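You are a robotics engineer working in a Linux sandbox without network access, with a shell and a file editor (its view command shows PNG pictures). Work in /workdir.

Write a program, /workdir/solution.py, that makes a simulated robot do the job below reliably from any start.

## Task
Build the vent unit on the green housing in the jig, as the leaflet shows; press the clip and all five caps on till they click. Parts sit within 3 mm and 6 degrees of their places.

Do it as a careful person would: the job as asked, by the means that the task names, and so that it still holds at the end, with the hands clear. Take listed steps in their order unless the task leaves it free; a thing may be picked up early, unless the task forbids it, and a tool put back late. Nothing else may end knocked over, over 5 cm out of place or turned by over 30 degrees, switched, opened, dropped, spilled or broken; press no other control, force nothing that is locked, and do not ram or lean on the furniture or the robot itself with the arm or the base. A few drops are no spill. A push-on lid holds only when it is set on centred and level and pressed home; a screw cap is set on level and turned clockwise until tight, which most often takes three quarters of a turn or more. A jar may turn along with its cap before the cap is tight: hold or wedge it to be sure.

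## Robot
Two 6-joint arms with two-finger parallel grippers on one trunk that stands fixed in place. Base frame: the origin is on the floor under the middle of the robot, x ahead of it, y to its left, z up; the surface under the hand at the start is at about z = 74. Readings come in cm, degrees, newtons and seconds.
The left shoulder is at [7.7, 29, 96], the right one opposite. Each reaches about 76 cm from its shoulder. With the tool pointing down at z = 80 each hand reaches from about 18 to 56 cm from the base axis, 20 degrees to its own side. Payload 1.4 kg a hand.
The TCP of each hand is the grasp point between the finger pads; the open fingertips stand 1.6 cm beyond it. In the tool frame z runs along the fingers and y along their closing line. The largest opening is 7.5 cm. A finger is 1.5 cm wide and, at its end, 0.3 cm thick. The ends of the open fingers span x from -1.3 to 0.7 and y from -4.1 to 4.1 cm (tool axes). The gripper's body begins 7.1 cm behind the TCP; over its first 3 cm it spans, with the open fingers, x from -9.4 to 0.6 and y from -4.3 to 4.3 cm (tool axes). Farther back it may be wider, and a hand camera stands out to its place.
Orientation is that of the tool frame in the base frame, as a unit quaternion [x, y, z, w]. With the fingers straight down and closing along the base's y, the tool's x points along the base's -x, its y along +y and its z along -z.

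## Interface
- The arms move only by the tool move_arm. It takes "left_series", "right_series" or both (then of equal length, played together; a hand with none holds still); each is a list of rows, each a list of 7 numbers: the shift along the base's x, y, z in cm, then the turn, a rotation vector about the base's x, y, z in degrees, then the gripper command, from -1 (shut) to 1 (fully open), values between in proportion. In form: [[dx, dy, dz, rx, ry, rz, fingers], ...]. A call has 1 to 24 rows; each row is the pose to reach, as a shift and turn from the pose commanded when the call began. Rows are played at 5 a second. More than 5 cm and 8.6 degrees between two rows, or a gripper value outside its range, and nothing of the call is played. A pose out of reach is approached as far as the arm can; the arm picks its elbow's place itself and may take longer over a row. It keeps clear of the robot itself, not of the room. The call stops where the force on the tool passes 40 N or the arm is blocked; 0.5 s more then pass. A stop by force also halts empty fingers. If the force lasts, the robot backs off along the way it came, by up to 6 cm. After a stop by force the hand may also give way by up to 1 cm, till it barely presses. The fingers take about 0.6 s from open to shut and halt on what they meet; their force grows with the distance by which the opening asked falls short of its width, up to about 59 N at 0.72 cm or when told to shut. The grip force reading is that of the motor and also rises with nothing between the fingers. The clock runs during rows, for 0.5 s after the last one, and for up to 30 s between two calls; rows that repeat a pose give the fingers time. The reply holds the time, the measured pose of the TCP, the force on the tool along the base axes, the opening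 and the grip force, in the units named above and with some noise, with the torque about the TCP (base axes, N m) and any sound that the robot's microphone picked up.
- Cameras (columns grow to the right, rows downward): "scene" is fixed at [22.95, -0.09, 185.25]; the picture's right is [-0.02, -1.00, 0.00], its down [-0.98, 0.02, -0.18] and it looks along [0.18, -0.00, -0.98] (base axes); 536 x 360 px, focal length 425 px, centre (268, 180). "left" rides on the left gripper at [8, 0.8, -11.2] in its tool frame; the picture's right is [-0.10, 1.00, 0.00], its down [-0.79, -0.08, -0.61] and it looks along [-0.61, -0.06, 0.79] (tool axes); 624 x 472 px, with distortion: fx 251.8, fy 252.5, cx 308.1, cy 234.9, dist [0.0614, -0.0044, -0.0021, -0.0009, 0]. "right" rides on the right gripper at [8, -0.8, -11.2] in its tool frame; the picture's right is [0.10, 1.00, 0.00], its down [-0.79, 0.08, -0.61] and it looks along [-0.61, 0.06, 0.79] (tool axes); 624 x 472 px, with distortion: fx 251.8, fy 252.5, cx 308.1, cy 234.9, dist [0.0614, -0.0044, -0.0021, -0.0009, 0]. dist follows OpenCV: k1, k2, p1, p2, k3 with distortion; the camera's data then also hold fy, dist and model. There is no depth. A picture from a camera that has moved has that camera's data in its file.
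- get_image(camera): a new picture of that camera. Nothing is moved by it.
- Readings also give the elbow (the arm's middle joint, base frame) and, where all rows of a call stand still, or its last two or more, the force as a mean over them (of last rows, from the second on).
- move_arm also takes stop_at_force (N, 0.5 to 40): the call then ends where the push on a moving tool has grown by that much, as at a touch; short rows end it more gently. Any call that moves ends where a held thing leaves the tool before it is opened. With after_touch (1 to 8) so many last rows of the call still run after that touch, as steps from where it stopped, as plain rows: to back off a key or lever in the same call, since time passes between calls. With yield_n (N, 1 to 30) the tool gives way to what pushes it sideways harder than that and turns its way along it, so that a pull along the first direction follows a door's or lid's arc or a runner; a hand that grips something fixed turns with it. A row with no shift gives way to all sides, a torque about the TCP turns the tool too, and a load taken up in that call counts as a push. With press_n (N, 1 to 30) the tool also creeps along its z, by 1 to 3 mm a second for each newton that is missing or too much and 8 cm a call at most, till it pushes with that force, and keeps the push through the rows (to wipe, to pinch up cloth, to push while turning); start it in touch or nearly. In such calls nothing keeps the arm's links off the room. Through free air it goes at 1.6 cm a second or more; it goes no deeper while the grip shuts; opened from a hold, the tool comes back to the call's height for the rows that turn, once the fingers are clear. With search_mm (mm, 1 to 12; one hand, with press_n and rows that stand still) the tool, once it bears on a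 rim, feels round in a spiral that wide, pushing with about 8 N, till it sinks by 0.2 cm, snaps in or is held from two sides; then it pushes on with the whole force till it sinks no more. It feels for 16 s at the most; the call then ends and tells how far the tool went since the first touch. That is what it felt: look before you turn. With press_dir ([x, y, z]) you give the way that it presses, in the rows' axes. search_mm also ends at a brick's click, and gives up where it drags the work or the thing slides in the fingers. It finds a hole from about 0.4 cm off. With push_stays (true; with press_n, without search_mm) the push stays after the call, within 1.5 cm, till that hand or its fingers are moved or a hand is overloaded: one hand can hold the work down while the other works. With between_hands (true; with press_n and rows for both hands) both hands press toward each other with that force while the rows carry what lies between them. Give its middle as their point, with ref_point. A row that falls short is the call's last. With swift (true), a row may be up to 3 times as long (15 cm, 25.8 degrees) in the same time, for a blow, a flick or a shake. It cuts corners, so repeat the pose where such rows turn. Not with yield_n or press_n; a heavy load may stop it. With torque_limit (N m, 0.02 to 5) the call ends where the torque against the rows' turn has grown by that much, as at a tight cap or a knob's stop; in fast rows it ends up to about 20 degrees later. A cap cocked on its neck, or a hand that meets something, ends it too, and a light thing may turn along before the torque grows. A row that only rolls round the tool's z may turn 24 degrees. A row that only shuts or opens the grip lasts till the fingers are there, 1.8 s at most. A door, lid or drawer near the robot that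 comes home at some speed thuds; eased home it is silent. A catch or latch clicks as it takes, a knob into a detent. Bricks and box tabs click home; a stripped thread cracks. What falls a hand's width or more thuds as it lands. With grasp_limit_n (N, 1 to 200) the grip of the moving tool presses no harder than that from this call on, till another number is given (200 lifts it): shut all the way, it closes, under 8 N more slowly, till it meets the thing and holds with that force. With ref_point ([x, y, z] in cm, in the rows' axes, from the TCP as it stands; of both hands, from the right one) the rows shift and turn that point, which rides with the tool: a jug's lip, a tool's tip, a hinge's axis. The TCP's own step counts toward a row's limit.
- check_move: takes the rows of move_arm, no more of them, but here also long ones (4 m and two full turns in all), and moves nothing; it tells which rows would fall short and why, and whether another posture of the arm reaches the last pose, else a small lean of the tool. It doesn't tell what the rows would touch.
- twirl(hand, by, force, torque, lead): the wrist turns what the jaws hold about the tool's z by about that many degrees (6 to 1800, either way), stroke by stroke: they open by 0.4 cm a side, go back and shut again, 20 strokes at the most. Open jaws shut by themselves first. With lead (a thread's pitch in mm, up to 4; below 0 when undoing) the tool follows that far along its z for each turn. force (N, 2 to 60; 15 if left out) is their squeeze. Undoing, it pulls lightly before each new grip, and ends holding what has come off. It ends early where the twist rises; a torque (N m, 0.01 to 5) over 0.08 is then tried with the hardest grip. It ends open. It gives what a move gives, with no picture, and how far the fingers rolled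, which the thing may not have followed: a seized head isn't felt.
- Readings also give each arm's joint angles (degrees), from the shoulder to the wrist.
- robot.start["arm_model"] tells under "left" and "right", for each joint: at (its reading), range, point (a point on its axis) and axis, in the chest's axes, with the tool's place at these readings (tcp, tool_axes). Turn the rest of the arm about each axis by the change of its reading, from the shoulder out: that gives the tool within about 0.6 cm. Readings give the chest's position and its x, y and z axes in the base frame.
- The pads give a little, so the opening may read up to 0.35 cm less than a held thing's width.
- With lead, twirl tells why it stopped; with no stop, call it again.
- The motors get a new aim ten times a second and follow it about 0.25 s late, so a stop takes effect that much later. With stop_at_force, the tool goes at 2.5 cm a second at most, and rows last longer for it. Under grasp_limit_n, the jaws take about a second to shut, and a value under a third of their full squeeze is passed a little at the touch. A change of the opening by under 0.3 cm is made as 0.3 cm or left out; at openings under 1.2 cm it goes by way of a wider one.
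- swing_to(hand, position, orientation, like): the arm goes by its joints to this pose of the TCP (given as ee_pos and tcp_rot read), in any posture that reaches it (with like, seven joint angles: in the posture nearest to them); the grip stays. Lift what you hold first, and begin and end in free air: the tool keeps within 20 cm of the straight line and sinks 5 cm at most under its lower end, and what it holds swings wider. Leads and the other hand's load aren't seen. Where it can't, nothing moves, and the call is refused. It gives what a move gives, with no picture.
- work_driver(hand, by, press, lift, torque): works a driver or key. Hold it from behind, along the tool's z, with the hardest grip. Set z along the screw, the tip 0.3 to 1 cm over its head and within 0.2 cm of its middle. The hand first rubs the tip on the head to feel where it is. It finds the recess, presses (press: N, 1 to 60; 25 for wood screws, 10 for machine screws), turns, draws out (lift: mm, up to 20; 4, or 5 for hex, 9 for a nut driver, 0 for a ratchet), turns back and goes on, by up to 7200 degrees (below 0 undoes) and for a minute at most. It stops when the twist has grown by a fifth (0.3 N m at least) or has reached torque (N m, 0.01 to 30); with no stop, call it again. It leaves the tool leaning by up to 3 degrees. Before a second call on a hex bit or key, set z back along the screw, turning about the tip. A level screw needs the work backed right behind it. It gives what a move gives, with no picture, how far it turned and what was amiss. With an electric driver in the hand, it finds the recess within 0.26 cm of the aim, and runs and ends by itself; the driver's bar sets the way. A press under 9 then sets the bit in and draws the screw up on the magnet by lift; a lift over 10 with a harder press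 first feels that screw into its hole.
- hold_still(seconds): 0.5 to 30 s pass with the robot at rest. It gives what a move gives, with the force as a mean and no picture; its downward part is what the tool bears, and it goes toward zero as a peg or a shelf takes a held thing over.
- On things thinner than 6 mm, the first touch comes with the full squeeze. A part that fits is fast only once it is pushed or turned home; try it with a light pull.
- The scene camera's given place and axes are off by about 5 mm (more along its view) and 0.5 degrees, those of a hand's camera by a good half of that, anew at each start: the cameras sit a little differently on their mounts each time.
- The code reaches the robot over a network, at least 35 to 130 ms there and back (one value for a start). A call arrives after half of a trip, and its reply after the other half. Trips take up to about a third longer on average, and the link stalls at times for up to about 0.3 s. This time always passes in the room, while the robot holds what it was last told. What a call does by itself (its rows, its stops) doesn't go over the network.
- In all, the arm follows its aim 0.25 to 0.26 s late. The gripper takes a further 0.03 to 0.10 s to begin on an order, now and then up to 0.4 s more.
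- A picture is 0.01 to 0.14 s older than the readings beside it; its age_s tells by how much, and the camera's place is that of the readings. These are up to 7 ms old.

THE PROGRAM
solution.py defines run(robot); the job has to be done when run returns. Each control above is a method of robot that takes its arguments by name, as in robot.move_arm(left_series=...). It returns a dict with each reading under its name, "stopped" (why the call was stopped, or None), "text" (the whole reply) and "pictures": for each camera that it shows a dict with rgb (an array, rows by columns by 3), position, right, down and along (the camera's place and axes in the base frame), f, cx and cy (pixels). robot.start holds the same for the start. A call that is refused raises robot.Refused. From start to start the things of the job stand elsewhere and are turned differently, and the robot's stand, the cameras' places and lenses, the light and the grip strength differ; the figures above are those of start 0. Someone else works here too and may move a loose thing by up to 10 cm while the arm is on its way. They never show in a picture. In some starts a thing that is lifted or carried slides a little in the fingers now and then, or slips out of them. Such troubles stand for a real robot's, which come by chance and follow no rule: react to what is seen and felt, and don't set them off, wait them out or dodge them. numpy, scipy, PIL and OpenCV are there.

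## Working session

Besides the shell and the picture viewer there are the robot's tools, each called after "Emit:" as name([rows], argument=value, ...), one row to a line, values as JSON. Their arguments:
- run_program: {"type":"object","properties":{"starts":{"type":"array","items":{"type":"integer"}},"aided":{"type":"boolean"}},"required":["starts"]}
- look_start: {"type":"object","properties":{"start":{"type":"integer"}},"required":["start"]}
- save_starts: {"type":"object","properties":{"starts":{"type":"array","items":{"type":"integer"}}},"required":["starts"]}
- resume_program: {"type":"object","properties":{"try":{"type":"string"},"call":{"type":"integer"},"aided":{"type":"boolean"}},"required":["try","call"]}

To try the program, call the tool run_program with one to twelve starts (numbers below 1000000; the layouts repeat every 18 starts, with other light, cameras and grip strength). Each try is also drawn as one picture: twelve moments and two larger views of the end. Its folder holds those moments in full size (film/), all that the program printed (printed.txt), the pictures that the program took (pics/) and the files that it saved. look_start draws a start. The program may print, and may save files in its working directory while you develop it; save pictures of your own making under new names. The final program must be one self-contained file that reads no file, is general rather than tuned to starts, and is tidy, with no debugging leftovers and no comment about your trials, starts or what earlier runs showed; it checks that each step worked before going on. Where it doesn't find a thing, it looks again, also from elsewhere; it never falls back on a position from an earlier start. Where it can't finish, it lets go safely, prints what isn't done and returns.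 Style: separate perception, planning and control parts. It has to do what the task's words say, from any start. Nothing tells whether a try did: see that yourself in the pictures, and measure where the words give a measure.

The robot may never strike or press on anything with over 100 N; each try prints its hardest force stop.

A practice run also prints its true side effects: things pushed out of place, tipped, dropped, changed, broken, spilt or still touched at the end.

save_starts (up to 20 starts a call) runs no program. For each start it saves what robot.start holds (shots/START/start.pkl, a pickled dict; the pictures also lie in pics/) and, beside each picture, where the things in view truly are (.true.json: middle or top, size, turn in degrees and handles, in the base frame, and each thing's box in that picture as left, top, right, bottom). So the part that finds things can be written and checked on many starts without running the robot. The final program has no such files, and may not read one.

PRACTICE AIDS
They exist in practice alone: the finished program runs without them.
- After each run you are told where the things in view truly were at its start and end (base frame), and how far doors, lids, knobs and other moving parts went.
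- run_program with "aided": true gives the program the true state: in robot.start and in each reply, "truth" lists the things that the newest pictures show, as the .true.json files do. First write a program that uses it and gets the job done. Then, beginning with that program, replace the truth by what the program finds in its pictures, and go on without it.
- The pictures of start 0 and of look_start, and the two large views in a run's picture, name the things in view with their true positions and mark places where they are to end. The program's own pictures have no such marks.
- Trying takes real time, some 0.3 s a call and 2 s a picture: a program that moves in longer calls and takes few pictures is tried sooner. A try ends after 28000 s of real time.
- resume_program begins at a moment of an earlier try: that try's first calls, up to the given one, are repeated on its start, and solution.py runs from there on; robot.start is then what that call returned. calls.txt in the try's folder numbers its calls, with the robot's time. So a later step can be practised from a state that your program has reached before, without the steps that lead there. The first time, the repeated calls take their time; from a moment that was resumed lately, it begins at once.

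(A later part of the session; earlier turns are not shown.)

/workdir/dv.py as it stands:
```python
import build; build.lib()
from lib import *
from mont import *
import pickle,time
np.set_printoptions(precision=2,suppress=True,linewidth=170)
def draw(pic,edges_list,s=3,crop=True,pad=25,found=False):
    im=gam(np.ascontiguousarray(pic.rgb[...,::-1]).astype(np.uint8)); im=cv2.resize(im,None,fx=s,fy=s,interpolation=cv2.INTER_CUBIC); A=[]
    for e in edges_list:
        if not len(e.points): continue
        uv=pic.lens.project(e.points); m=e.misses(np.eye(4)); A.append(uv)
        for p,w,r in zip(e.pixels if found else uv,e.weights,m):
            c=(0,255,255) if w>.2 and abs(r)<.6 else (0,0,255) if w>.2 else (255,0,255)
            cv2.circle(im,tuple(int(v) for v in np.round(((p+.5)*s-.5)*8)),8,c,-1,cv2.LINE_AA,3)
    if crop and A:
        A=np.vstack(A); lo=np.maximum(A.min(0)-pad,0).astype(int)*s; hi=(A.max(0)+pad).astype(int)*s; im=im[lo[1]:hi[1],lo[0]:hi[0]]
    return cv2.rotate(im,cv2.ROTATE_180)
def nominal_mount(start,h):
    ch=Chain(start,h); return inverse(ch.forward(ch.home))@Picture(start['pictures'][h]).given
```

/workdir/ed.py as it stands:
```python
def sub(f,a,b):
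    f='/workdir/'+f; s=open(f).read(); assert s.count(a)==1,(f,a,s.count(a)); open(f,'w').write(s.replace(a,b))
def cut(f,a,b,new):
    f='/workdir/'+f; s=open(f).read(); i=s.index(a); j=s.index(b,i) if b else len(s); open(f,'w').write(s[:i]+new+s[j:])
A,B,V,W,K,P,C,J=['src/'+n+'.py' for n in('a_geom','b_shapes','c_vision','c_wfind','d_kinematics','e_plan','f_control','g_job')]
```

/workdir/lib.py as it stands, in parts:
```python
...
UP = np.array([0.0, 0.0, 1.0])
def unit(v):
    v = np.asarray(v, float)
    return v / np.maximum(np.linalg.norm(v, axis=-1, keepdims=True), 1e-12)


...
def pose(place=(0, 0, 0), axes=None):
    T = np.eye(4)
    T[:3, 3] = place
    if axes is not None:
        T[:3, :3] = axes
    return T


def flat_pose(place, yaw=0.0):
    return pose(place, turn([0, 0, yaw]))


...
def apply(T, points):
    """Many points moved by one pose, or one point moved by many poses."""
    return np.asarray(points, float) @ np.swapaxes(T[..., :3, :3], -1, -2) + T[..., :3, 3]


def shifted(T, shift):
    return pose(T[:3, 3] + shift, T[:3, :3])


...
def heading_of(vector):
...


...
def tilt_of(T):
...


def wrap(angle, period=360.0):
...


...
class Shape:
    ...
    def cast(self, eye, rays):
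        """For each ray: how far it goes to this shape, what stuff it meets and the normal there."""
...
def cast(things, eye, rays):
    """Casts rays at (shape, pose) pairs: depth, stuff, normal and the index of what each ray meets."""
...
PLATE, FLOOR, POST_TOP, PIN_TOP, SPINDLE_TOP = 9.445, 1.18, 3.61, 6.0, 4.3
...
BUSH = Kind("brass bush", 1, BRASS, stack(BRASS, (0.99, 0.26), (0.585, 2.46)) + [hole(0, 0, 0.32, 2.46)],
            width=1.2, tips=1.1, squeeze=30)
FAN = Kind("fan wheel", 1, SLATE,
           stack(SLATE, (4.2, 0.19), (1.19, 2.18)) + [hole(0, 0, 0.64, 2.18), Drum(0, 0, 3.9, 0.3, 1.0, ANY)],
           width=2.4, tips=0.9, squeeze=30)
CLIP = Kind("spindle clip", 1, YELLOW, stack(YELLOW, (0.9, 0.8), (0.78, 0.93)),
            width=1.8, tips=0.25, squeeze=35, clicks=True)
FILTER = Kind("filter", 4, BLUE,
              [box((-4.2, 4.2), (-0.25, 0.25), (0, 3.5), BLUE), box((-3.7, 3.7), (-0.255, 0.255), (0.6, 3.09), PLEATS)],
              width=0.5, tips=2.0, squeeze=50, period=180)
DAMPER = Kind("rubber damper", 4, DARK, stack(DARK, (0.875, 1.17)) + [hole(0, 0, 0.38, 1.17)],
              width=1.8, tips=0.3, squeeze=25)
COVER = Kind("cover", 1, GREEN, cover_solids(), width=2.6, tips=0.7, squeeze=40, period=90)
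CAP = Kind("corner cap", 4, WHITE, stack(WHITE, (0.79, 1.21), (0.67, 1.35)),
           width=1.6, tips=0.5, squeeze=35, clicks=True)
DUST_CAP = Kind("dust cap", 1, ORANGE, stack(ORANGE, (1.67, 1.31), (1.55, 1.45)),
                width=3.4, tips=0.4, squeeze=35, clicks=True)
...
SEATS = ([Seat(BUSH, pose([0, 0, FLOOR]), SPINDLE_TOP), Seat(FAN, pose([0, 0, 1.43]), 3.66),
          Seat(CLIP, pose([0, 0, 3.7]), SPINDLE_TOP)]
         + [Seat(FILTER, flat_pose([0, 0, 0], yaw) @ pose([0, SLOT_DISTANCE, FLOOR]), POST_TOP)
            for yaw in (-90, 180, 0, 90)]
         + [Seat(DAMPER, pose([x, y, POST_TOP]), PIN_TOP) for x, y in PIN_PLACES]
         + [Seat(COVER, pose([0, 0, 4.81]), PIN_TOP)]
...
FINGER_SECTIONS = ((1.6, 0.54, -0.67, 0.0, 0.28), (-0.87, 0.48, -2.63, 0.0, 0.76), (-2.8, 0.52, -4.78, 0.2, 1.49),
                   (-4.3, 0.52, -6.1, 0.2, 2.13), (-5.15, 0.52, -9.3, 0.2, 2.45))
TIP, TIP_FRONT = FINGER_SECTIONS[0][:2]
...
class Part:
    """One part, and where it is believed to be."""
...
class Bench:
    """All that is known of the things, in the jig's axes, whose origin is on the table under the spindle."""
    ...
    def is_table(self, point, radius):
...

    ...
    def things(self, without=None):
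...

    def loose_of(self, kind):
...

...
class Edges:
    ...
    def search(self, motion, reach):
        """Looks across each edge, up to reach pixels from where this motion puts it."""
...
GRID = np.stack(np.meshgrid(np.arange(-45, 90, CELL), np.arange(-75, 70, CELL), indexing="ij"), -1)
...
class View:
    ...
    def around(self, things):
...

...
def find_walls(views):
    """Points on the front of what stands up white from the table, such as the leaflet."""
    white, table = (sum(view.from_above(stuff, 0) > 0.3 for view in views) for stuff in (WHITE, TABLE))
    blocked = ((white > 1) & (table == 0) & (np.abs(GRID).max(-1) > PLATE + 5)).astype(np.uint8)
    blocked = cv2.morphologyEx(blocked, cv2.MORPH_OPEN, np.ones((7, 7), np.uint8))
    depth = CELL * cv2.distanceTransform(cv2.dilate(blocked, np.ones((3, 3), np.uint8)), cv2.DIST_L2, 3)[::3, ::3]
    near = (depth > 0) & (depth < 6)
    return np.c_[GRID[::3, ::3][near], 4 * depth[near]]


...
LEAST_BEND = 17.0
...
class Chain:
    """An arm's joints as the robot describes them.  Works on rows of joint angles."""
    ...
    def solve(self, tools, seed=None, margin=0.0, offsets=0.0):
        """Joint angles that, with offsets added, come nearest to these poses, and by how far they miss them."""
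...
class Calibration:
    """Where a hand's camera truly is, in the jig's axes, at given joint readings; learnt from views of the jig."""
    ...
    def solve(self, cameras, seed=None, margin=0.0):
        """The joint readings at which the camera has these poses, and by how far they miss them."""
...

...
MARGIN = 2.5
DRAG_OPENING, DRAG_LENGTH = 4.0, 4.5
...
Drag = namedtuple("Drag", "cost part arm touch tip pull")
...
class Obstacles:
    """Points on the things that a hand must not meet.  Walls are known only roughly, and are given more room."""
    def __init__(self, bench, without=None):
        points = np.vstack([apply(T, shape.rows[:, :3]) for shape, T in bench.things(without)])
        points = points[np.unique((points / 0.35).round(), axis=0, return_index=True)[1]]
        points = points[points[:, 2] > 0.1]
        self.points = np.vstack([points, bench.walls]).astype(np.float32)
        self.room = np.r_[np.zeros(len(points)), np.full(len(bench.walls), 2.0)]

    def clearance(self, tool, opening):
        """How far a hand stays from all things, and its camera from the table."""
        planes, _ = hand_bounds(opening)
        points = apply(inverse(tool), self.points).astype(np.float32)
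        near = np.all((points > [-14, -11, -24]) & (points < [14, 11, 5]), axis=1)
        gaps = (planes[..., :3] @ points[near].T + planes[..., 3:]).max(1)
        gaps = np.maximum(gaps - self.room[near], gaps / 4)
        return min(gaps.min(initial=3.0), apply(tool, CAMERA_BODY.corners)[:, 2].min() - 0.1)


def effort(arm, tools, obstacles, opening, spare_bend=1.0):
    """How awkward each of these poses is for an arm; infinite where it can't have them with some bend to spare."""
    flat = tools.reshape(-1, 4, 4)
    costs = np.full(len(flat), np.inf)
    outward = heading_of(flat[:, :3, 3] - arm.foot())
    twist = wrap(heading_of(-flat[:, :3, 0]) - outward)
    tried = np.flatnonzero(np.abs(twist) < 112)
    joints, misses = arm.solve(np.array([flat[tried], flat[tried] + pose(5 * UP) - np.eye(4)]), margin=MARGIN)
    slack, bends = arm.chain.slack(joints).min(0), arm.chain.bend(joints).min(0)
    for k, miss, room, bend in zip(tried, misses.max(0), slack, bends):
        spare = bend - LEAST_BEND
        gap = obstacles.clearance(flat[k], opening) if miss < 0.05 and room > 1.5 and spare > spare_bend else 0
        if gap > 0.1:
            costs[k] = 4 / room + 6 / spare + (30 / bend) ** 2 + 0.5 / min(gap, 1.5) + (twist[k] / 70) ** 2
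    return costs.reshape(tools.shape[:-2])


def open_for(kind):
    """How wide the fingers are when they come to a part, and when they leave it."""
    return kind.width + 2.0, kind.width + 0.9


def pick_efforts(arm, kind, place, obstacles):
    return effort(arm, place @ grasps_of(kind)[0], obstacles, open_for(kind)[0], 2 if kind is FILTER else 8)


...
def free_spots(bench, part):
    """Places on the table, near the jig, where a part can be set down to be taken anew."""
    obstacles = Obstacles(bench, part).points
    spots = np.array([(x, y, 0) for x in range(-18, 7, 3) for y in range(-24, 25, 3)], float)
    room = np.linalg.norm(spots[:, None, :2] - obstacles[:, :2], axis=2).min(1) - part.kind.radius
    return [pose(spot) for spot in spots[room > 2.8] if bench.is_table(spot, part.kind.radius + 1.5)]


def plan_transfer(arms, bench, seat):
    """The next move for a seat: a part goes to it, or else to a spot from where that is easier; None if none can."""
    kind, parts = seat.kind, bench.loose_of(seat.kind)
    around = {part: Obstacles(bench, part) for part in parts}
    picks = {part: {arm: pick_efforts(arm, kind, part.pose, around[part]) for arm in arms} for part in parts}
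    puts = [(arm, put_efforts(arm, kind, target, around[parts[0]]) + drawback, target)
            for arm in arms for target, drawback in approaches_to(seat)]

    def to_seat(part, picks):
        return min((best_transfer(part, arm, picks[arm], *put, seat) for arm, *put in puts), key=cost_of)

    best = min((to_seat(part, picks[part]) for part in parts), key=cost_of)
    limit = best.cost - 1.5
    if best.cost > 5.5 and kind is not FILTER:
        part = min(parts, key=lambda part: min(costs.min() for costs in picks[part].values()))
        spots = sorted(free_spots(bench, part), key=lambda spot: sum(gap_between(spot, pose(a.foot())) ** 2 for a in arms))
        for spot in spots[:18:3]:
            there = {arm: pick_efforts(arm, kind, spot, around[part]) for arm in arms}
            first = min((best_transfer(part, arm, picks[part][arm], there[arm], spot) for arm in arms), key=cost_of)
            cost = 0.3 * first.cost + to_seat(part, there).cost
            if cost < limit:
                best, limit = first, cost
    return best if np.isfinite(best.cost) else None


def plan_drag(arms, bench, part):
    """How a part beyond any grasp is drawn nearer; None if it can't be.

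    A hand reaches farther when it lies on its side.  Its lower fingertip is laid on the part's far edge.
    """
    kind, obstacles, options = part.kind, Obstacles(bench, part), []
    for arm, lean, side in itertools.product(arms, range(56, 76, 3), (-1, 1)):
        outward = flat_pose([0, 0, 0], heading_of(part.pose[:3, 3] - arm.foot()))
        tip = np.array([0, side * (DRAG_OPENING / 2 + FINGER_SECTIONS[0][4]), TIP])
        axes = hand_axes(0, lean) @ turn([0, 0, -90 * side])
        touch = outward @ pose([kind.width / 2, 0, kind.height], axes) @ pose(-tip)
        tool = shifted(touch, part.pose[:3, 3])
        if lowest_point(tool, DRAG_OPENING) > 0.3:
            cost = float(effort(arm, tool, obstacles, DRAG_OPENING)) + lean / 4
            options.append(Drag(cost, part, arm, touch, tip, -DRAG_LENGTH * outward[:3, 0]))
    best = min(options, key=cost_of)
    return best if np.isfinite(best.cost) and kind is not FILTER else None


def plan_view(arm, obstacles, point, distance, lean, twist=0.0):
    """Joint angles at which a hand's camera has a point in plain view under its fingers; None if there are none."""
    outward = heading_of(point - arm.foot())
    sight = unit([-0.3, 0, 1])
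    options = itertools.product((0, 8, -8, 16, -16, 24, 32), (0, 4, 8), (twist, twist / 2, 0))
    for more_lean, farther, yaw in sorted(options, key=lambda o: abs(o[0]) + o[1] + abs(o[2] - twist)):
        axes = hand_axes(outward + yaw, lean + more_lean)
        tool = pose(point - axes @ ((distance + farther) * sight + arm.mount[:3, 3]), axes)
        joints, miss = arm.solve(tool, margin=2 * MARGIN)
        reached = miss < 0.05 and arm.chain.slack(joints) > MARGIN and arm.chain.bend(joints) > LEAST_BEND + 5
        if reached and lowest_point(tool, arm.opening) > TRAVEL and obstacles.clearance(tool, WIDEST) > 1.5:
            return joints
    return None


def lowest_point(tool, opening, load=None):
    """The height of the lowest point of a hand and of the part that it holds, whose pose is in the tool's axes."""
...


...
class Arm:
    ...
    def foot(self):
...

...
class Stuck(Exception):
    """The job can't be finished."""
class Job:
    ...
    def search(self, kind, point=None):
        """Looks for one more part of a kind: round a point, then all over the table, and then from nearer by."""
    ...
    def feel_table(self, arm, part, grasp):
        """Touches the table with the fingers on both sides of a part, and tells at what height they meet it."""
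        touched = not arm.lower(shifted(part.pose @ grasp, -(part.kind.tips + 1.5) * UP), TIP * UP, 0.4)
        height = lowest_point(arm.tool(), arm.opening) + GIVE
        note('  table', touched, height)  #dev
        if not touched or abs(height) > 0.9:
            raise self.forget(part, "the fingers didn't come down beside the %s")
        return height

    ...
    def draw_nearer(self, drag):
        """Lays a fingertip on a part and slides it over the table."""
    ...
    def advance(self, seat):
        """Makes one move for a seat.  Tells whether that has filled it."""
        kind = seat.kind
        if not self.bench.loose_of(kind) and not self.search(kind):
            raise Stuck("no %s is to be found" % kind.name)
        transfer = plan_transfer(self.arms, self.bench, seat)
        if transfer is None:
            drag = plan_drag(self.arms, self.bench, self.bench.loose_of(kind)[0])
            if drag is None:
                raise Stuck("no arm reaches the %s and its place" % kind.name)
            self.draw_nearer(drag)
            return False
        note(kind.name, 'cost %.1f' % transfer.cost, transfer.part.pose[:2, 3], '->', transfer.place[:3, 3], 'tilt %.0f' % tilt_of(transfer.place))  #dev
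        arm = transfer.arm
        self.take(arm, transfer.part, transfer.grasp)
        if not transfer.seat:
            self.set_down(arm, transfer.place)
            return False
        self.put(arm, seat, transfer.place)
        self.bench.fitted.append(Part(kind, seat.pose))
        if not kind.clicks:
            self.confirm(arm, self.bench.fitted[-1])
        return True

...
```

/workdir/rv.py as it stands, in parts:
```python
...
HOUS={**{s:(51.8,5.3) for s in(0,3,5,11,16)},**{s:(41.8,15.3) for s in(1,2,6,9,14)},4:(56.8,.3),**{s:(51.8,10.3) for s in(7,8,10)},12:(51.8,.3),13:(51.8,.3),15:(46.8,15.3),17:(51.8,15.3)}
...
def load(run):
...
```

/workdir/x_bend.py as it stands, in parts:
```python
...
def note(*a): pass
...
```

```bash
cd /workdir && grep -A12 "=== seat 16" runs/028_start25/notes.txt | cut -c1-160; python3 t20.py 028_start25 846 856 dust | cut -c1-150; echo; grep -A22 "=== seat 15" runs/028_start19/notes.txt | cut -c1-160; python3 t20.py 028_start19 730 741 "corner cap" | cut -c1-150
```

```text
[c845 p127 t1129] === seat 16
[c845 p127 t1129] dust cap cost 1.6 [-11.85 -49.55] -> [-18.  -9.   0.] tilt 0
[c848 p128 t1137]   measure 0.78/0.76 [0.67 0.14 0.36]
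[c855 p128 t1146]   table True 0.97
[c855 p128 t1146]   TROUBLE the fingers didn't come down beside the dust cap
[c858 p129 t1150] dust cap cost 1.6 [-11.38 -49.44] -> [-18.  -9.   0.] tilt 0
[c860 p130 t1154]   measure 0.72/0.78 [ 0.2  -0.    0.36]
[c867 p130 t1162]   table True 1.02
[c867 p130 t1162]   TROUBLE the fingers didn't come down beside the dust cap
[c870 p131 t1167] dust cap cost 1.6 [-11.33 -49.3 ] -> [-18.  -9.   0.] tilt 0
[c872 p132 t1171]   measure 0.69/0.77 [ 0.16 -0.13  0.4 ]
[c879 p132 t1179]   table True 1.01
[c879 p132 t1179]   TROUBLE the fingers didn't come down beside the dust cap
846 l 14 tool [-24.24  26.79  24.09] lead [0.07 0.13 0.14] F [-0.4, -0.5, -0.6] w 2.48 (array([-11. , -49.4,   0.7]), 0)  
847 r 13 tool [-11.81 -49.48   8.37] lead [-0.07 -0.07 -0.38] F [-0.6, 0.5, 0.2] w 5.38 (array([-11. , -49.4,   0.7]), 0)  
849 r 7 tool [-11.3  -49.64   3.69] lead [ 0.08  0.23 -0.13] F [1.6, 0.2, -1.1] w 5.38 (array([-11. , -49.4,   0.7]), 0)  
850 r 2 tool [-11.18 -49.49   3.35] lead [ 0.01  0.2  -0.2 ] F [-0.1, -1.2, 1.5] w 5.38 (array([-11. , -49.4,   0.7]), 0)  
851 r 2 tool [-11.12 -49.38   3.06] lead [-0.09  0.13 -0.32] F [-0.2, -0.8, 0.6] w 5.38 (array([-11. , -49.4,   0.7]), 0)  
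852 r 2 tool [-11.12 -49.36   2.62] lead [-0.14  0.1  -0.28] F [-0.1, 1.3, 1.7] w 5.4 (array([-11. , -49.4,   0.7]), 0)  
853 r 2 tool [-11.15 -49.43   2.6 ] lead [-0.17  0.16 -0.66] F [-1.0, 0.9, 4.0] w 5.38 (array([-11. , -49.4,   0.7]), 0)  
854 r 2 tool [-11.16 -49.46   2.58] lead [-0.2   0.21 -1.04] F [-1.4, 0.1, 5.3] w 5.38 (array([-11. , -49.4,   0.7]), 0)  
855 r 2 tool [-11.14 -49.39   2.56] lead [-0.26  0.17 -1.42] F [-0.6, 1.2, 7.4] w 5.38 (array([-11. , -49.4,   0.7]), 0)  
856 r 8 tool [-11.18 -49.38   5.39] lead [ 0.05 -0.01  0.16] F [-1.2, -0.4, 0.3] w 5.38 (array([-11. , -49.4,   0.7]), 0)  

[c733 p113 t898] === seat 15
[c733 p113 t898] corner cap cost 3.5 [-10.69  -1.56] -> [-5.6   5.6   5.07] tilt 0
[c735 p114 t902]   measure 0.91/0.92 [ 0.03 -0.07 -0.05]
[c741 p114 t909]   table True 0.90
[c741 p114 t909]   TROUBLE the fingers didn't come down beside the corner cap
[c752 p119 t927] corner cap cost 4.4 [-10.5   -1.57] -> [-5.6   5.6   5.07] tilt 0
[c754 p120 t933]   measure 0.95/0.97 [-0.12 -0.01 -0.04]
[c760 p120 t940]   table True 0.93
[c760 p120 t940]   TROUBLE the fingers didn't come down beside the corner cap
[c771 p125 t958] corner cap cost 4.0 [-10.58  -1.74] -> [-5.6   5.6   5.07] tilt 0
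[c773 p126 t963]   measure 0.84/0.92 [-0.08  0.13 -0.07]
[c779 p126 t970]   table True 0.88
[c781 p127 t972]   measure 0.75/0.82 [ 0.04  0.07 -0.09]
[c784 p127 t976]   take left lean 0 err [ 0.1  -0.03  0.06] [ 0.01 -0.05  0.02] open 1.47
[c786 p128 t980]   load 0.83/0.94 32 [ 0.12  0.02 -0.27  0.14 -0.81  0.  ] moved [ 0.13 -0.03 -0.27] anchor True [-0.07 -0.02 -0.17]
[c792 p129 t985]   load 0.81/0.91 32 [ 0.12  0.02 -0.27  0.14 -0.91  0.  ] moved [ 0.  0. -0.] anchor True [-0.03  0.01 -0.  ]
[c797 p129 t989]   gate True [ 0.03  0.    6.29 -0.17 -0.04  0.09]
[c800 p129 t992]   down [-0.02  0.08  6.05 -0.11  0.19  0.09] 0.30
[c801 p130 t992]   load 0.82/0.93 30 [ 0.14  0.02 -0.3   0.15 -0.94  0.  ] moved [ 0.02 -0.   -0.03] anchor True [ 0.04 -0.01  0.  ]
[c801 p130 t992]   touch error -0.02 0.03
[c803 p130 t998]   stir [-0.07  0.03  5.58 -0.23  0.18  0.09]
[c808 p130 t1002]   down [-0.03  0.03  5.43 -0.18  0.29  0.05] 0.30
[c809 p130 t1003]     push 7 False [ 0.01 -0.02 -0.03] [ 0.6 -0.3  6.6]
732 l 3 tool [-5.75 -5.47  7.23] lead [0.03 0.04 0.01] F [-0.3, 0.5, -0.2] w 2.48 (array([-5.6, -5.6,  5.8]), 0)  
733 l 8 tool [-5.78 -5.48 11.1 ] lead [0.03 0.01 0.12] F [-1.0, 0.5, 0.5] w 2.48 (array([-5.6, -5.6,  5.8]), 0)  
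734 l 11 tool [-10.65  -1.33   8.26] lead [ 0.    0.03 -0.08] F [-0.8, 0.2, 0.1] w 3.57 (array([-5.6, -5.6,  5.8]), 0)  
736 l 8 tool [-10.63  -1.31   3.19] lead [-0.04 -0.15  0.01] F [-0.8, 0.8, 1.0] w 3.57 (array([-10.6,  -1.5,   0.7]), 0)  
737 l 2 tool [-10.66  -1.36   2.87] lead [-0.03 -0.17 -0.07] F [-0.7, 1.3, 1.0] w 3.57 (array([-10.6,  -1.5,   0.7]), 0)  
738 l 2 tool [-10.65  -1.37   2.62] lead [-0.04 -0.21 -0.21] F [-0.7, 1.4, 2.1] w 3.57 (array([-10.6,  -1.5,   0.7]), 0)  
739 l 2 tool [-10.64  -1.4    2.6 ] lead [-0.06 -0.23 -0.6 ] F [-1.3, 0.9, 5.5] w 3.57 (array([-10.6,  -1.5,   0.7]), 0)  
740 l 2 tool [-10.65  -1.35   2.57] lead [-0.06 -0.31 -0.97] F [-1.6, 1.1, 9.3] w 3.57 (array([-10.6,  -1.5,   0.7]), 0)  
741 l 2 tool [-10.67  -1.38   2.53] lead [-0.06 -0.35 -1.33] F [-2.7, 1.9, 12.8] w 3.57 (array([-10.6,  -1.5,   0.7]), 0)  
```

```bash
cd /workdir && grep -A12 "=== seat 6" runs/028_start33/notes.txt | cut -c1-220; python3 t20.py 028_start33 338 349 filter | cut -c1-170; echo; grep -A12 "=== seat 10" runs/028_start26/notes.txt | cut -c1-160; python3 t20.py 028_start26 555 567 "damper" | cut -c1-150; python3 t20.py 028_start23 572 580 "cover" | cut -c1-170
```

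```text
[c335 p60 t445] === seat 6
[c335 p60 t445] filter cost 4.4 [ 8.84 33.05] -> [-6.3   0.    1.18] tilt 0
[c337 p61 t449]   measure 0.89/0.92 [ 0.21 -0.14  0.07]
[c339 p62 t451]   measure 0.96/0.97 [0.02 0.02 0.02]
[c344 p62 t455]   take left lean 21 err [0.04 0.02 0.07] [-0.   -0.03 -0.04] open 0.40
[c345 p62 t457]     reply move_arm stopped in row 6 (left hand): the held thing left the tool; the commanded pose is now the measured one
[c347 p62 t459]   TROUBLE the filter has slipped out of the fingers
[c423 p96 t595] Traceback (most recent call last):
  File "solution.py", line 2018, in run
    for seat in SEATS[first:LAST+1]: job.fill(seat)
                                     ~~~~~~~~^^^^^^
  File "solution.py", line 1991, in fill
    note('=== seat', k); return _fill(self, seat)
338 l 7 tool [ 8.61 33.03  5.78] lead [ 0.02 -0.12 -0.13] F [-2.9, -0.9, 0.4] w 2.51 (array([ 9. , 32.7,  2.9]), 0)  
340 l 1 tool [ 8.73 33.    5.6 ] lead [-0.1  -0.14 -0.26] F [1.9, 1.4, -0.9] w 2.51 (array([ 9. , 32.7,  2.9]), 0)  
341 l 1 tool [ 8.59 32.95  5.27] lead [ 0.   -0.13 -0.23] F [0.6, 0.7, -0.7] w 2.51 (array([ 9. , 32.7,  2.9]), 0)  
342 l 1 tool [ 8.65 32.96  5.1 ] lead [-0.02 -0.15 -0.35] F [0.3, 0.4, 1.0] w 2.51 (array([ 9. , 32.7,  2.9]), 0)  
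343 l 1 tool [ 8.7  32.95  5.05] lead [-0.07 -0.16 -0.46] F [0.5, -0.3, 0.4] w 2.51 (array([ 9. , 32.7,  2.9]), 0)  
344 l 3 tool [ 8.65 32.9   4.94] lead [-0.03 -0.1  -0.34] F [-1.9, 0.2, -0.2] w 0.4 (array([ 9. , 32.8,  3. ]), 0) {'grasp_limit_n': 50} 
348 l 8 tool [ 8.28 27.08 14.18] lead [0.09 0.09 0.21] F [-0.7, -0.3, 0.9] w 0.0 (array([ 8.2, 37. ,  0.9]), 111)  
349 l 9 tool [ 3.82 24.9  16.54] lead [ 0.07 -0.03  0.09] F [-1.8, 0.2, -1.6] w 0.0 (array([ 8.2, 37. ,  0.9]), 111)  

[c523 p86 t668] === seat 10
[c523 p86 t668] rubber damper cost 1.7 [ -0.93 -47.15] -> [-18.  -9.   0.] tilt 0
[c525 p87 t674]   measure 0.94/0.92 [0.12 0.34 0.13]
[c533 p87 t683]   table True 0.22
[c535 p88 t684]   measure 0.83/0.67 [0.01 0.12 0.02]
[c538 p88 t688]   take right lean 7 err [-0.08 -0.01  0.03] [-0.01  0.02  0.11] open 1.51
[c551 p88 t706] rubber damper cost 3.4 [-18.05  -8.99] -> [-5.6   5.6   3.61] tilt 0
[c554 p89 t716]   measure 0.99/1.00 [0.28 0.19 0.16]
[c562 p89 t725]   table True 0.21
[c564 p90 t726]   measure 0.01/0.12 [0.14 0.07 0.01]
[c565 p90 t729]   take left lean 0 err [-0.04  0.04  0.03] [-0.03  0.03  0.05] open 0.00
[c566 p90 t730]   TROUBLE the fingers have missed the rubber damper
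[c569 p91 t734] rubber damper cost 3.3 [-19.17  -0.39] -> [-5.6   5.6   3.61] tilt 0
555 l 7 tool [-17.78  -8.76   3.45] lead [-0.03  0.01 -0.09] F [-1.5, 0.6, 0.2] w 3.76 (array([-19. ,  -0.4,   0.6]), 0)  
556 l 2 tool [-17.74  -8.78   3.24] lead [-0.08  0.04 -0.29] F [0.7, 0.0, -0.6] w 3.76 (array([-19. ,  -0.4,   0.6]), 0)  
557 l 2 tool [-17.72  -8.82   2.88] lead [-0.14  0.09 -0.33] F [-0.3, -0.2, 0.2] w 3.76 (array([-19. ,  -0.4,   0.6]), 0)  
558 l 2 tool [-17.73  -8.91   2.47] lead [-0.17  0.21 -0.32] F [0.6, 0.4, 0.1] w 3.76 (array([-19. ,  -0.4,   0.6]), 0)  
559 l 2 tool [-17.85  -8.72   1.97] lead [-0.09  0.11 -0.22] F [0.1, 0.1, 0.2] w 3.76 (array([-19. ,  -0.4,   0.6]), 0)  
560 l 2 tool [-17.86  -8.71   1.84] lead [-0.06  0.08 -0.49] F [0.4, 0.5, 1.3] w 3.76 (array([-19. ,  -0.4,   0.6]), 0)  
561 l 2 tool [-17.84  -8.71   1.81] lead [-0.05  0.05 -0.86] F [-1.3, 1.0, 2.9] w 3.76 (array([-19. ,  -0.4,   0.6]), 0)  
562 l 2 tool [-17.84  -8.68   1.8 ] lead [-0.03 -0.   -1.25] F [-2.3, 2.9, 4.1] w 3.76 (array([-19. ,  -0.4,   0.6]), 0)  
563 l 5 tool [-17.86  -8.7    2.15] lead [ 0.04 -0.04  0.07] F [-1.0, 0.5, 0.3] w 3.76 (array([-19. ,  -0.4,   0.6]), 0)  
565 l 3 tool [-17.85  -8.71   2.16] lead [ 0.02 -0.02  0.05] F [-0.8, -0.3, -0.6] w 0.0 (array([-19. ,  -0.4,   0.6]), 0) {'grasp_limit_n': 25} 
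566 l 3 tool [-17.84  -8.71   2.16] lead [ 0.01 -0.02  0.05] F [0.4, 0.6, -0.7] w 3.81 (array([-19. ,  -0.4,   0.6]), 0)  
567 l 7 tool [-17.84  -8.73   4.9 ] lead [-0.    0.02  0.26] F [0.7, -2.2, -0.3] w 3.81 (array([-19. ,  -0.4,   0.6]), 0)  
572 l 1 tool [-0.29  0.22  7.28] lead [ 0.04 -0.06  0.17] F [1.4, -1.0, -0.7] w 2.51 (array([0., 0., 6.]), 1)  
573 l 1 tool [-0.31  0.17  7.31] lead [ 0.07 -0.01  0.26] F [0.7, 0.1, -1.1] w 2.51 (array([0., 0., 6.]), 1)  
574 l 1 tool [-0.28  0.27  7.33] lead [ 0.03 -0.11  0.32] F [3.3, -2.1, 0.3] w 2.51 (array([0., 0., 6.]), 1)  
575 l 2 tool [-0.25  0.18  7.28] lead [ 0.   -0.02 -0.14] F [2.3, -0.8, 0.6] w 2.51 (array([0. , 0. , 5.9]), 1)  
576 l 2 tool [-0.19  0.18  7.19] lead [-0.06 -0.01 -0.55] F [0.7, -0.2, 2.2] w 2.51 (array([0.1, 0. , 5.9]), 0)  
577 l 2 tool [-0.18  0.17  7.11] lead [-0.08 -0.   -0.97] F [-0.8, 0.3, 5.6] w 2.51 (array([0.1, 0. , 5.8]), 0)  
580 l 2 tool [-0.28  0.27  7.3 ] lead [ 0.   -0.1  -1.66] F [-1.6, 0.1, -0.7] w 2.51 (array([0. , 0.1, 6.1]), 1)  stopped in row 1 (left hand): the force on the tool pass
```

```bash
cd /workdir && cat > t33.py <<'E'
"""slides in free air: first load fits after a take with unusual slip"""
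import sys,glob,re,numpy as np
for a in sys.argv[1:]:
  for d in sorted(glob.glob(f'runs/{a}*')):
    name='';o=[];k=0
    for l in open(d+'/notes.txt'):
        m=re.search(r'\] ([a-z ]+) cost',l)
        if m: name=m[1]
        if '  take ' in l: k=0
        m=re.search(r'\[(c\d+) (p\d+).*  load (\S+) \d+ \[(.*?)\] moved \[(.*?)\]',l)
        if m:
            k+=1; s=np.array(m[4].split(),float); mv=np.array(m[5].split(),float)
            if k<=2 and (np.linalg.norm(mv)>(0.55 if k==1 else 0.2) or abs(s[4])>5): o.append('   %s %s %s k%d %s slip %s'%(m[1],m[2],name,k,m[3],s))
    if o: print(d[5:],*o,sep='\n')
E
python3 t33.py 025 028; python3 - <<'E'
from rv import *
D=load('028_start33')
for m in D['moves']:
    if 344<=m['call']<=348: print(m['call'],len(m['rows']),m['reply']['t'])
S=D['states'][6]
E
grep -n "" runs/028_start33/calls.txt | sed -n 343,348p | cut -c1-700
```

```text
025_start13
   c225 p47 filter k2 0.15/0.70 slip [ 0.11 -0.02  0.12 -0.05  0.49  1.  ]
025_start4
   c311 p62 filter k1 0.81/0.88 slip [-0.44  0.03  0.3  -0.4   1.21 -0.35]
   c317 p63 filter k2 0.95/0.98 slip [-0.1   0.02 -0.03 -0.05  4.34 -0.18]
028_start21
   c565 p97 cover k1 0.85/0.87 slip [-0.06 -0.01 -0.85 -0.44 -0.54  0.01]
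028_start30
   c203 p40 filter k2 0.81/0.94 slip [-0.01  0.01 -0.27 -0.07  4.12 -0.17]
028_start32
   c729 p117 corner cap k1 0.93/0.97 slip [ 0.25 -0.01 -0.34 -0.02  6.53 -0.  ]
   c735 p118 corner cap k2 0.98/1.00 slip [ 0.23 -0.   -0.29 -0.74  6.63  0.07]
344 3 455.3
348 8 461.3
343:343 453.9 s move_arm
344:344 455.3 s move_arm
345:345 456.9 s move_arm
346:346 457.6 s swing_to
347:347 459.2 s hold_still
348:348 461.3 s move_arm
```

View /workdir/runs/028_start33/film.png

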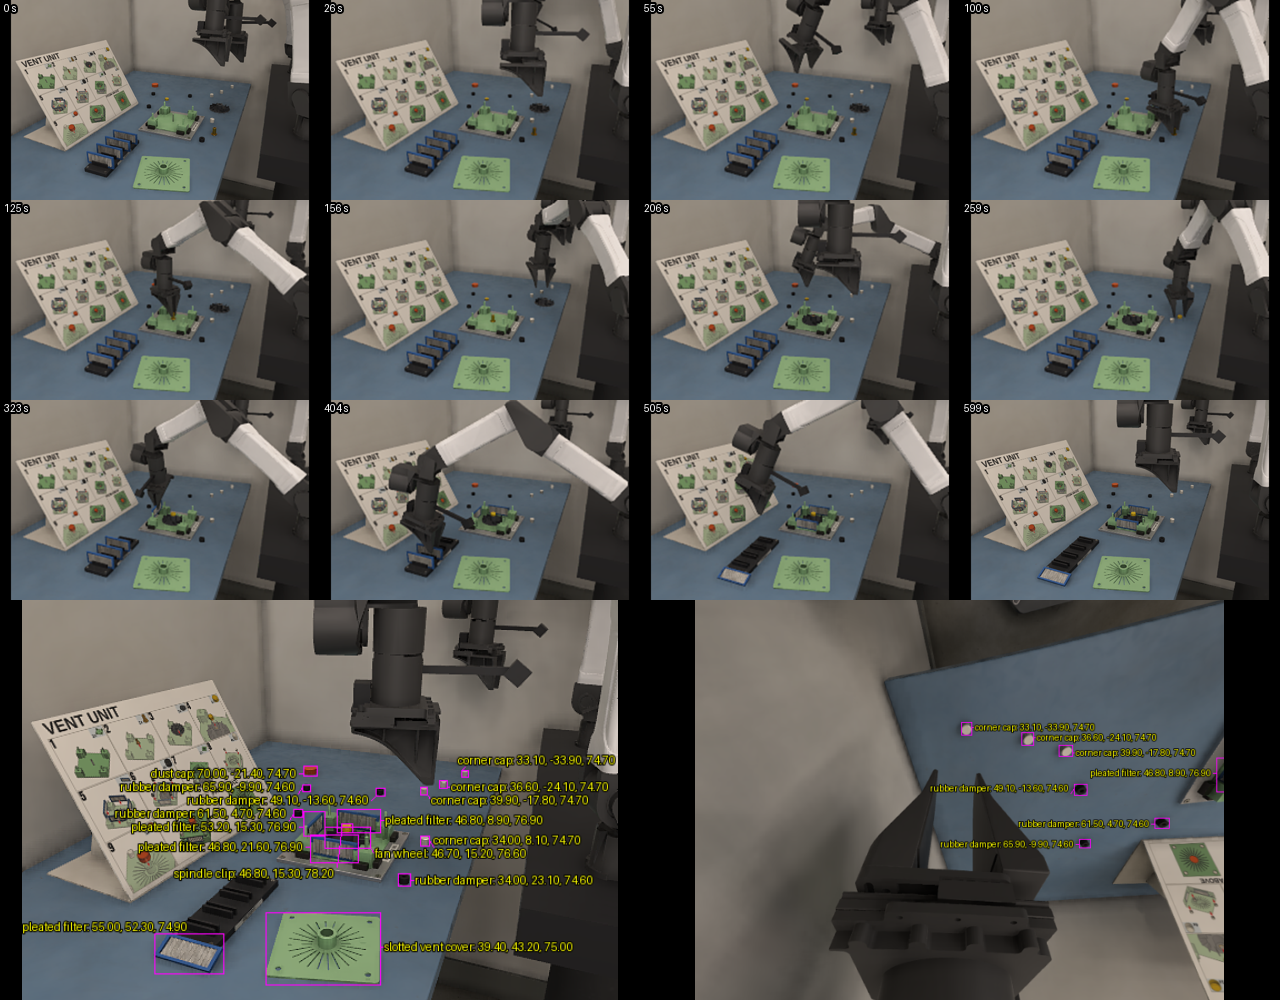

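```bash
cd /workdir && python3 - <<'E'
from ed import *
sub(W,"(np.abs(GRID).max(-1) > PLATE + 5)).astype","(GRID[..., 0] > PLATE + 5)).astype")
sub(W,'"""Points on the front of what stands up white from the table, such as the leaflet."""','"""Points on the front of what stands up white behind the jig, such as the leaflet."""')
sub(J,"if not touched or abs(height) > 0.9:","if not touched or abs(height) > 0.6 + 0.02 * np.linalg.norm(part.pose[:2, 3]):")
sub(P,"""        points = np.vstack([apply(T, shape.rows[:, :3]) for shape, T in bench.things(without)])
""","""        self.things = bench.things(without)
        points = np.vstack([apply(T, shape.rows[:, :3]) for shape, T in self.things])
""")
sub(P,"    def clearance(self",'''    def tops(self, points):
        """The height of what is under, or over, each of these points."""
        eye = 1000 * UP
        rays = unit(np.reshape(points, (-1, 3)) - eye)
        return np.maximum(eye[2] + cast(self.things, eye, rays)[0] * rays[:, 2], 0).reshape(np.shape(points)[:-1])

    def clearance(self''')
cut(P,"def effort(","def open_for",'''def fingertips(opening):
    _, front, back, inner, outer = FINGER_SECTIONS[0]
    return np.array([(x, side * (opening / 2 + y), TIP) for x in (front + 0.1, back - 0.1) for side in (-1, 1)
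                     for y in (inner, outer + 0.1)])


def effort(arm, tools, obstacles, opening, spare_bend=0.5):
    """How awkward each of these poses is for an arm; infinite where it can't have them with some bend to spare."""
    flat = tools.reshape(-1, 4, 4)
    costs = np.full(len(flat), np.inf)
    outward = heading_of(flat[:, :3, 3] - arm.foot())
    twist = wrap(heading_of(-flat[:, :3, 0]) - outward)
    tips = fingertips(opening) @ flat[:, :3, :3].transpose(0, 2, 1) + flat[:, None, :3, 3]
    tried = np.flatnonzero((np.abs(twist) < 112) & (tips[..., 2] > obstacles.tops(tips)).all(1))
    joints, misses = arm.solve(np.array([flat[tried], flat[tried] + pose(5 * UP) - np.eye(4)]), margin=MARGIN)
    slack, bends = arm.chain.slack(joints).min(0), arm.chain.bend(joints).min(0)
    for k, miss, room, bend in zip(tried, misses.max(0), slack, bends):
        spare = bend - LEAST_BEND
        gap = obstacles.clearance(flat[k], opening) if miss < 0.05 and room > 1.5 and spare > spare_bend else 0
        if gap > 0.1:
            costs[k] = 4 / room + 6 / spare + (30 / bend) ** 2 + 0.5 / min(gap, 1.5) + (twist[k] / 70) ** 2
    return costs.reshape(tools.shape[:-2])


''')
sub(P,"def pick_efforts(arm, kind, place, obstacles):","def pick_efforts(arm, kind, place, obstacles, spare_bend):")
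sub(P,"2 if kind is FILTER else 8)","spare_bend)")
sub(P,"def plan_transfer(arms, bench, seat):","def plan_transfer(arms, bench, seat, spare_bend):")
sub(P,"part.pose, around[part]) for arm in arms} for part in parts}","part.pose, around[part], spare_bend) for arm in arms}\n             for part in parts}")
sub(P,"pick_efforts(arm, kind, spot, around[part]) for","pick_efforts(arm, kind, spot, around[part], spare_bend) for")
sub(P,"def plan_view(",'''def plan_move(arms, bench, seat):
    """The next move for a seat.  A part is rather drawn nearer than taken at the very end of an arm's reach."""
    return (plan_transfer(arms, bench, seat, 8) or plan_drag(arms, bench, bench.loose_of(seat.kind)[0])
            or plan_transfer(arms, bench, seat, 0.5))


def plan_view(''')
sub(P,"""        if lowest_point(tool, DRAG_OPENING) > 0.3:
            cost = float(effort(arm, tool, obstacles, DRAG_OPENING)) + lean / 4
            options.append(Drag(cost, part, arm, touch, tip, -DRAG_LENGTH * outward[:3, 0]))
    best = min(options, key=cost_of)
    return best if np.isfinite(best.cost) and kind is not FILTER else None
""","""        pull = -DRAG_LENGTH * outward[:3, 0]
        way = np.array([shifted(tool, share * pull) for share in (0, 0.5, 1)])
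        cost = effort(arm, way, obstacles, DRAG_OPENING).max() + lean / 4
        room = min(obstacles.room_at(part.pose[:3, 3] + share * pull) for share in (0.5, 1)) - kind.radius
        if kind is not FILTER and np.isfinite(cost) and room > 0.3 and lowest_point(tool, DRAG_OPENING) > 0.3:
            options.append(Drag(cost, part, arm, touch, tip, pull))
    return min(options, key=cost_of, default=None)
""")
sub(P,"    def tops(self",'''    def room_at(self, place):
        """How far the nearest thing is from a place on the table."""
        return np.linalg.norm(self.points[:, :2] - place[:2], axis=1).min()

    def tops(self''')
cut(P,"    obstacles = Obstacles(bench, part).points","def plan_transfer",'''    obstacles, radius = Obstacles(bench, part), part.kind.radius
    spots = [np.array([x, y, 0.0]) for x in range(-18, 7, 3) for y in range(-24, 25, 3)]
    return [pose(spot) for spot in spots if obstacles.room_at(spot) > radius + 2.8 and bench.is_table(spot, radius + 1.5)]


''')
cut(J,"        transfer = plan_transfer(","        note(kind.name, 'cost",'''        transfer = plan_move(self.arms, self.bench, seat)
        if transfer is None:
            raise Stuck("no arm reaches the %s and its place" % kind.name)
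        if isinstance(transfer, Drag):
            self.draw_nearer(transfer)
            return False
''')
E
python3 mk.py 99; cat > t14.py <<'E'
"""t14.py SEED N LAYOUTS : planner coverage with random arm offsets (SEED 0: none); prints only the hard moves"""
from rv import *
import json
class FakeArm(Arm):
    def __init__(s,st,side,H,d):
        s.side=side; s.chain=Chain(st,side); s.mount=nominal_mount(st,side); s.calibration=Calibration(s.chain,pose([-H[0]+d[0]*.42,-H[1]+d[1]*.42,-74]),s.mount); s.correction=np.eye(4); s.joints=s.aim=s.chain.home; s.opening=7.5; s.load=None
        s.calibration.errors[3:6]=d
nm={'brass bush':BUSH,'fan wheel':FAN,'pleated filter':FILTER,'rubber damper':DAMPER,'slotted vent cover':COVER,'spindle clip':CLIP,'corner cap':CAP,'dust cap':DUST_CAP}
seed,N=map(int,sys.argv[1:3]); W0=load('025_start16')['walls']; W0=W0[W0[:,0]>14.5]
for s in map(int,sys.argv[3:]):
  for n in range(N):
    d=np.array([[[-5.5,0,0]]*2,[[-3,4,0],[-3,-4,0]],[[5.5,0,0]]*2,[[-3,-4,0],[-3,4,0]]][n]) if seed else np.zeros((2,3))
    st=pickle.load(open(f'shots/{s}/start.pkl','rb')); H=HOUS[s]; B=Bench(); B.rack=pose([9,25.95,0]); B.walls=W0
    T={(t['name'],tuple(t['centre'])):t for c in('scene','left','right') for t in json.load(open(f'shots/{s}/pics/000_{c}.true.json'))['things'] if t['name'] in nm}
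    B.loose=[Part(nm[t['name']],flat_pose([t['centre'][0]-H[0],t['centre'][1]-H[1],1.2 if 'filter' in t['name'] else 0],t['yaw'])) for t in T.values()]
    B.off_table=np.array([(-21,y) for y in range(-60,60)])
    arms=[FakeArm(st,h,H,e) for h,e in zip(('left','right'),d)]; o=[]; t=time.time()
    for seat in SEATS:
        if not B.loose_of(seat.kind): continue
        for k in range(4):
            tr=plan_move(arms,B,seat)
            if tr is None: part=B.loose_of(seat.kind)[0]; o.append('NONE-%s%s'%(seat.kind.name.split()[-1],part.pose[:2,3].round())); break
            part=tr.part
            if isinstance(tr,Drag): o.append('DRAG-'+seat.kind.name.split()[-1]); part.pose=shifted(part.pose,tr.pull); continue
            i=tr.seat
            if tr.cost>11: o.append('%s%s%.0f/%.0f%s'%(seat.kind.name.split()[-1][:3],tr.arm.side[0].upper(),180-tilt_of(tr.grasp),tr.cost,'>' if not i else 't%.0f'%tilt_of(tr.place) if tilt_of(tr.place)>1 else '+%.1f'%(tr.place-seat.pose)[2,3] if (tr.place-seat.pose)[2,3]>.1 else ''))
            if i: break
            part.pose=tr.place
        B.loose.remove(part); B.fitted.append(Part(seat.kind,seat.pose))
    if o: print(s,n,' '.join(o),'%.0fs'%(time.time()-t),flush=True)
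E
(python3 t14.py 1 4 16 4 0 3 9 1 2 5 6 > /tmp/a.txt 2>&1 & python3 t14.py 1 4 11 17 13 12 7 8 10 14 15 > /tmp/b.txt 2>&1; wait; cat /tmp/a.txt /tmp/b.txt)
```

```text
Still running in the background as job /tmp/bash_jobs.1000/17d0dabf0fa5 (pid 7058).
```

```bash
cat /tmp/bash_jobs.1000/17d0dabf0fa5/rc 2>/dev/null; cat /tmp/a.txt; echo ----; cat /tmp/b.txt; cd /workdir; wc -l src/*.py; ps aux | grep python | head
```

```text
16 0 DRAG-clip cliR53/12> 21s
16 1 DRAG-clip 21s
16 2 cliR53/12> 16s
16 3 DRAG-clip 20s
4 0 filL37/19t22 DRAG-cap 22s
4 1 filL37/18t22 capR53/12> 20s
4 2 filL37/13t14 18s
4 3 filL32/17t22 capR53/11> 20s
9 0 NONE-damper[ 27. -28.] 16s
9 1 NONE-damper[ 27. -28.] 18s
9 2 NONE-damper[ 27. -28.] 13s
9 3 NONE-damper[ 27. -28.] 14s
----
13 0 filL32/12t14 16s
13 1 filL32/12t14 15s
12 0 filL32/12t14 16s
12 1 filL32/12t14 16s
  247 src/a_geom.py
  191 src/b_shapes.py
  243 src/c_vision.py
  258 src/c_wfind.py
  138 src/d_kinematics.py
  307 src/e_plan.py
  192 src/f_control.py
  381 src/g_job.py
 1957 total
agent     7092  0.0  0.0   4320  2680 ?        S    12:21   0:00 grep python
```

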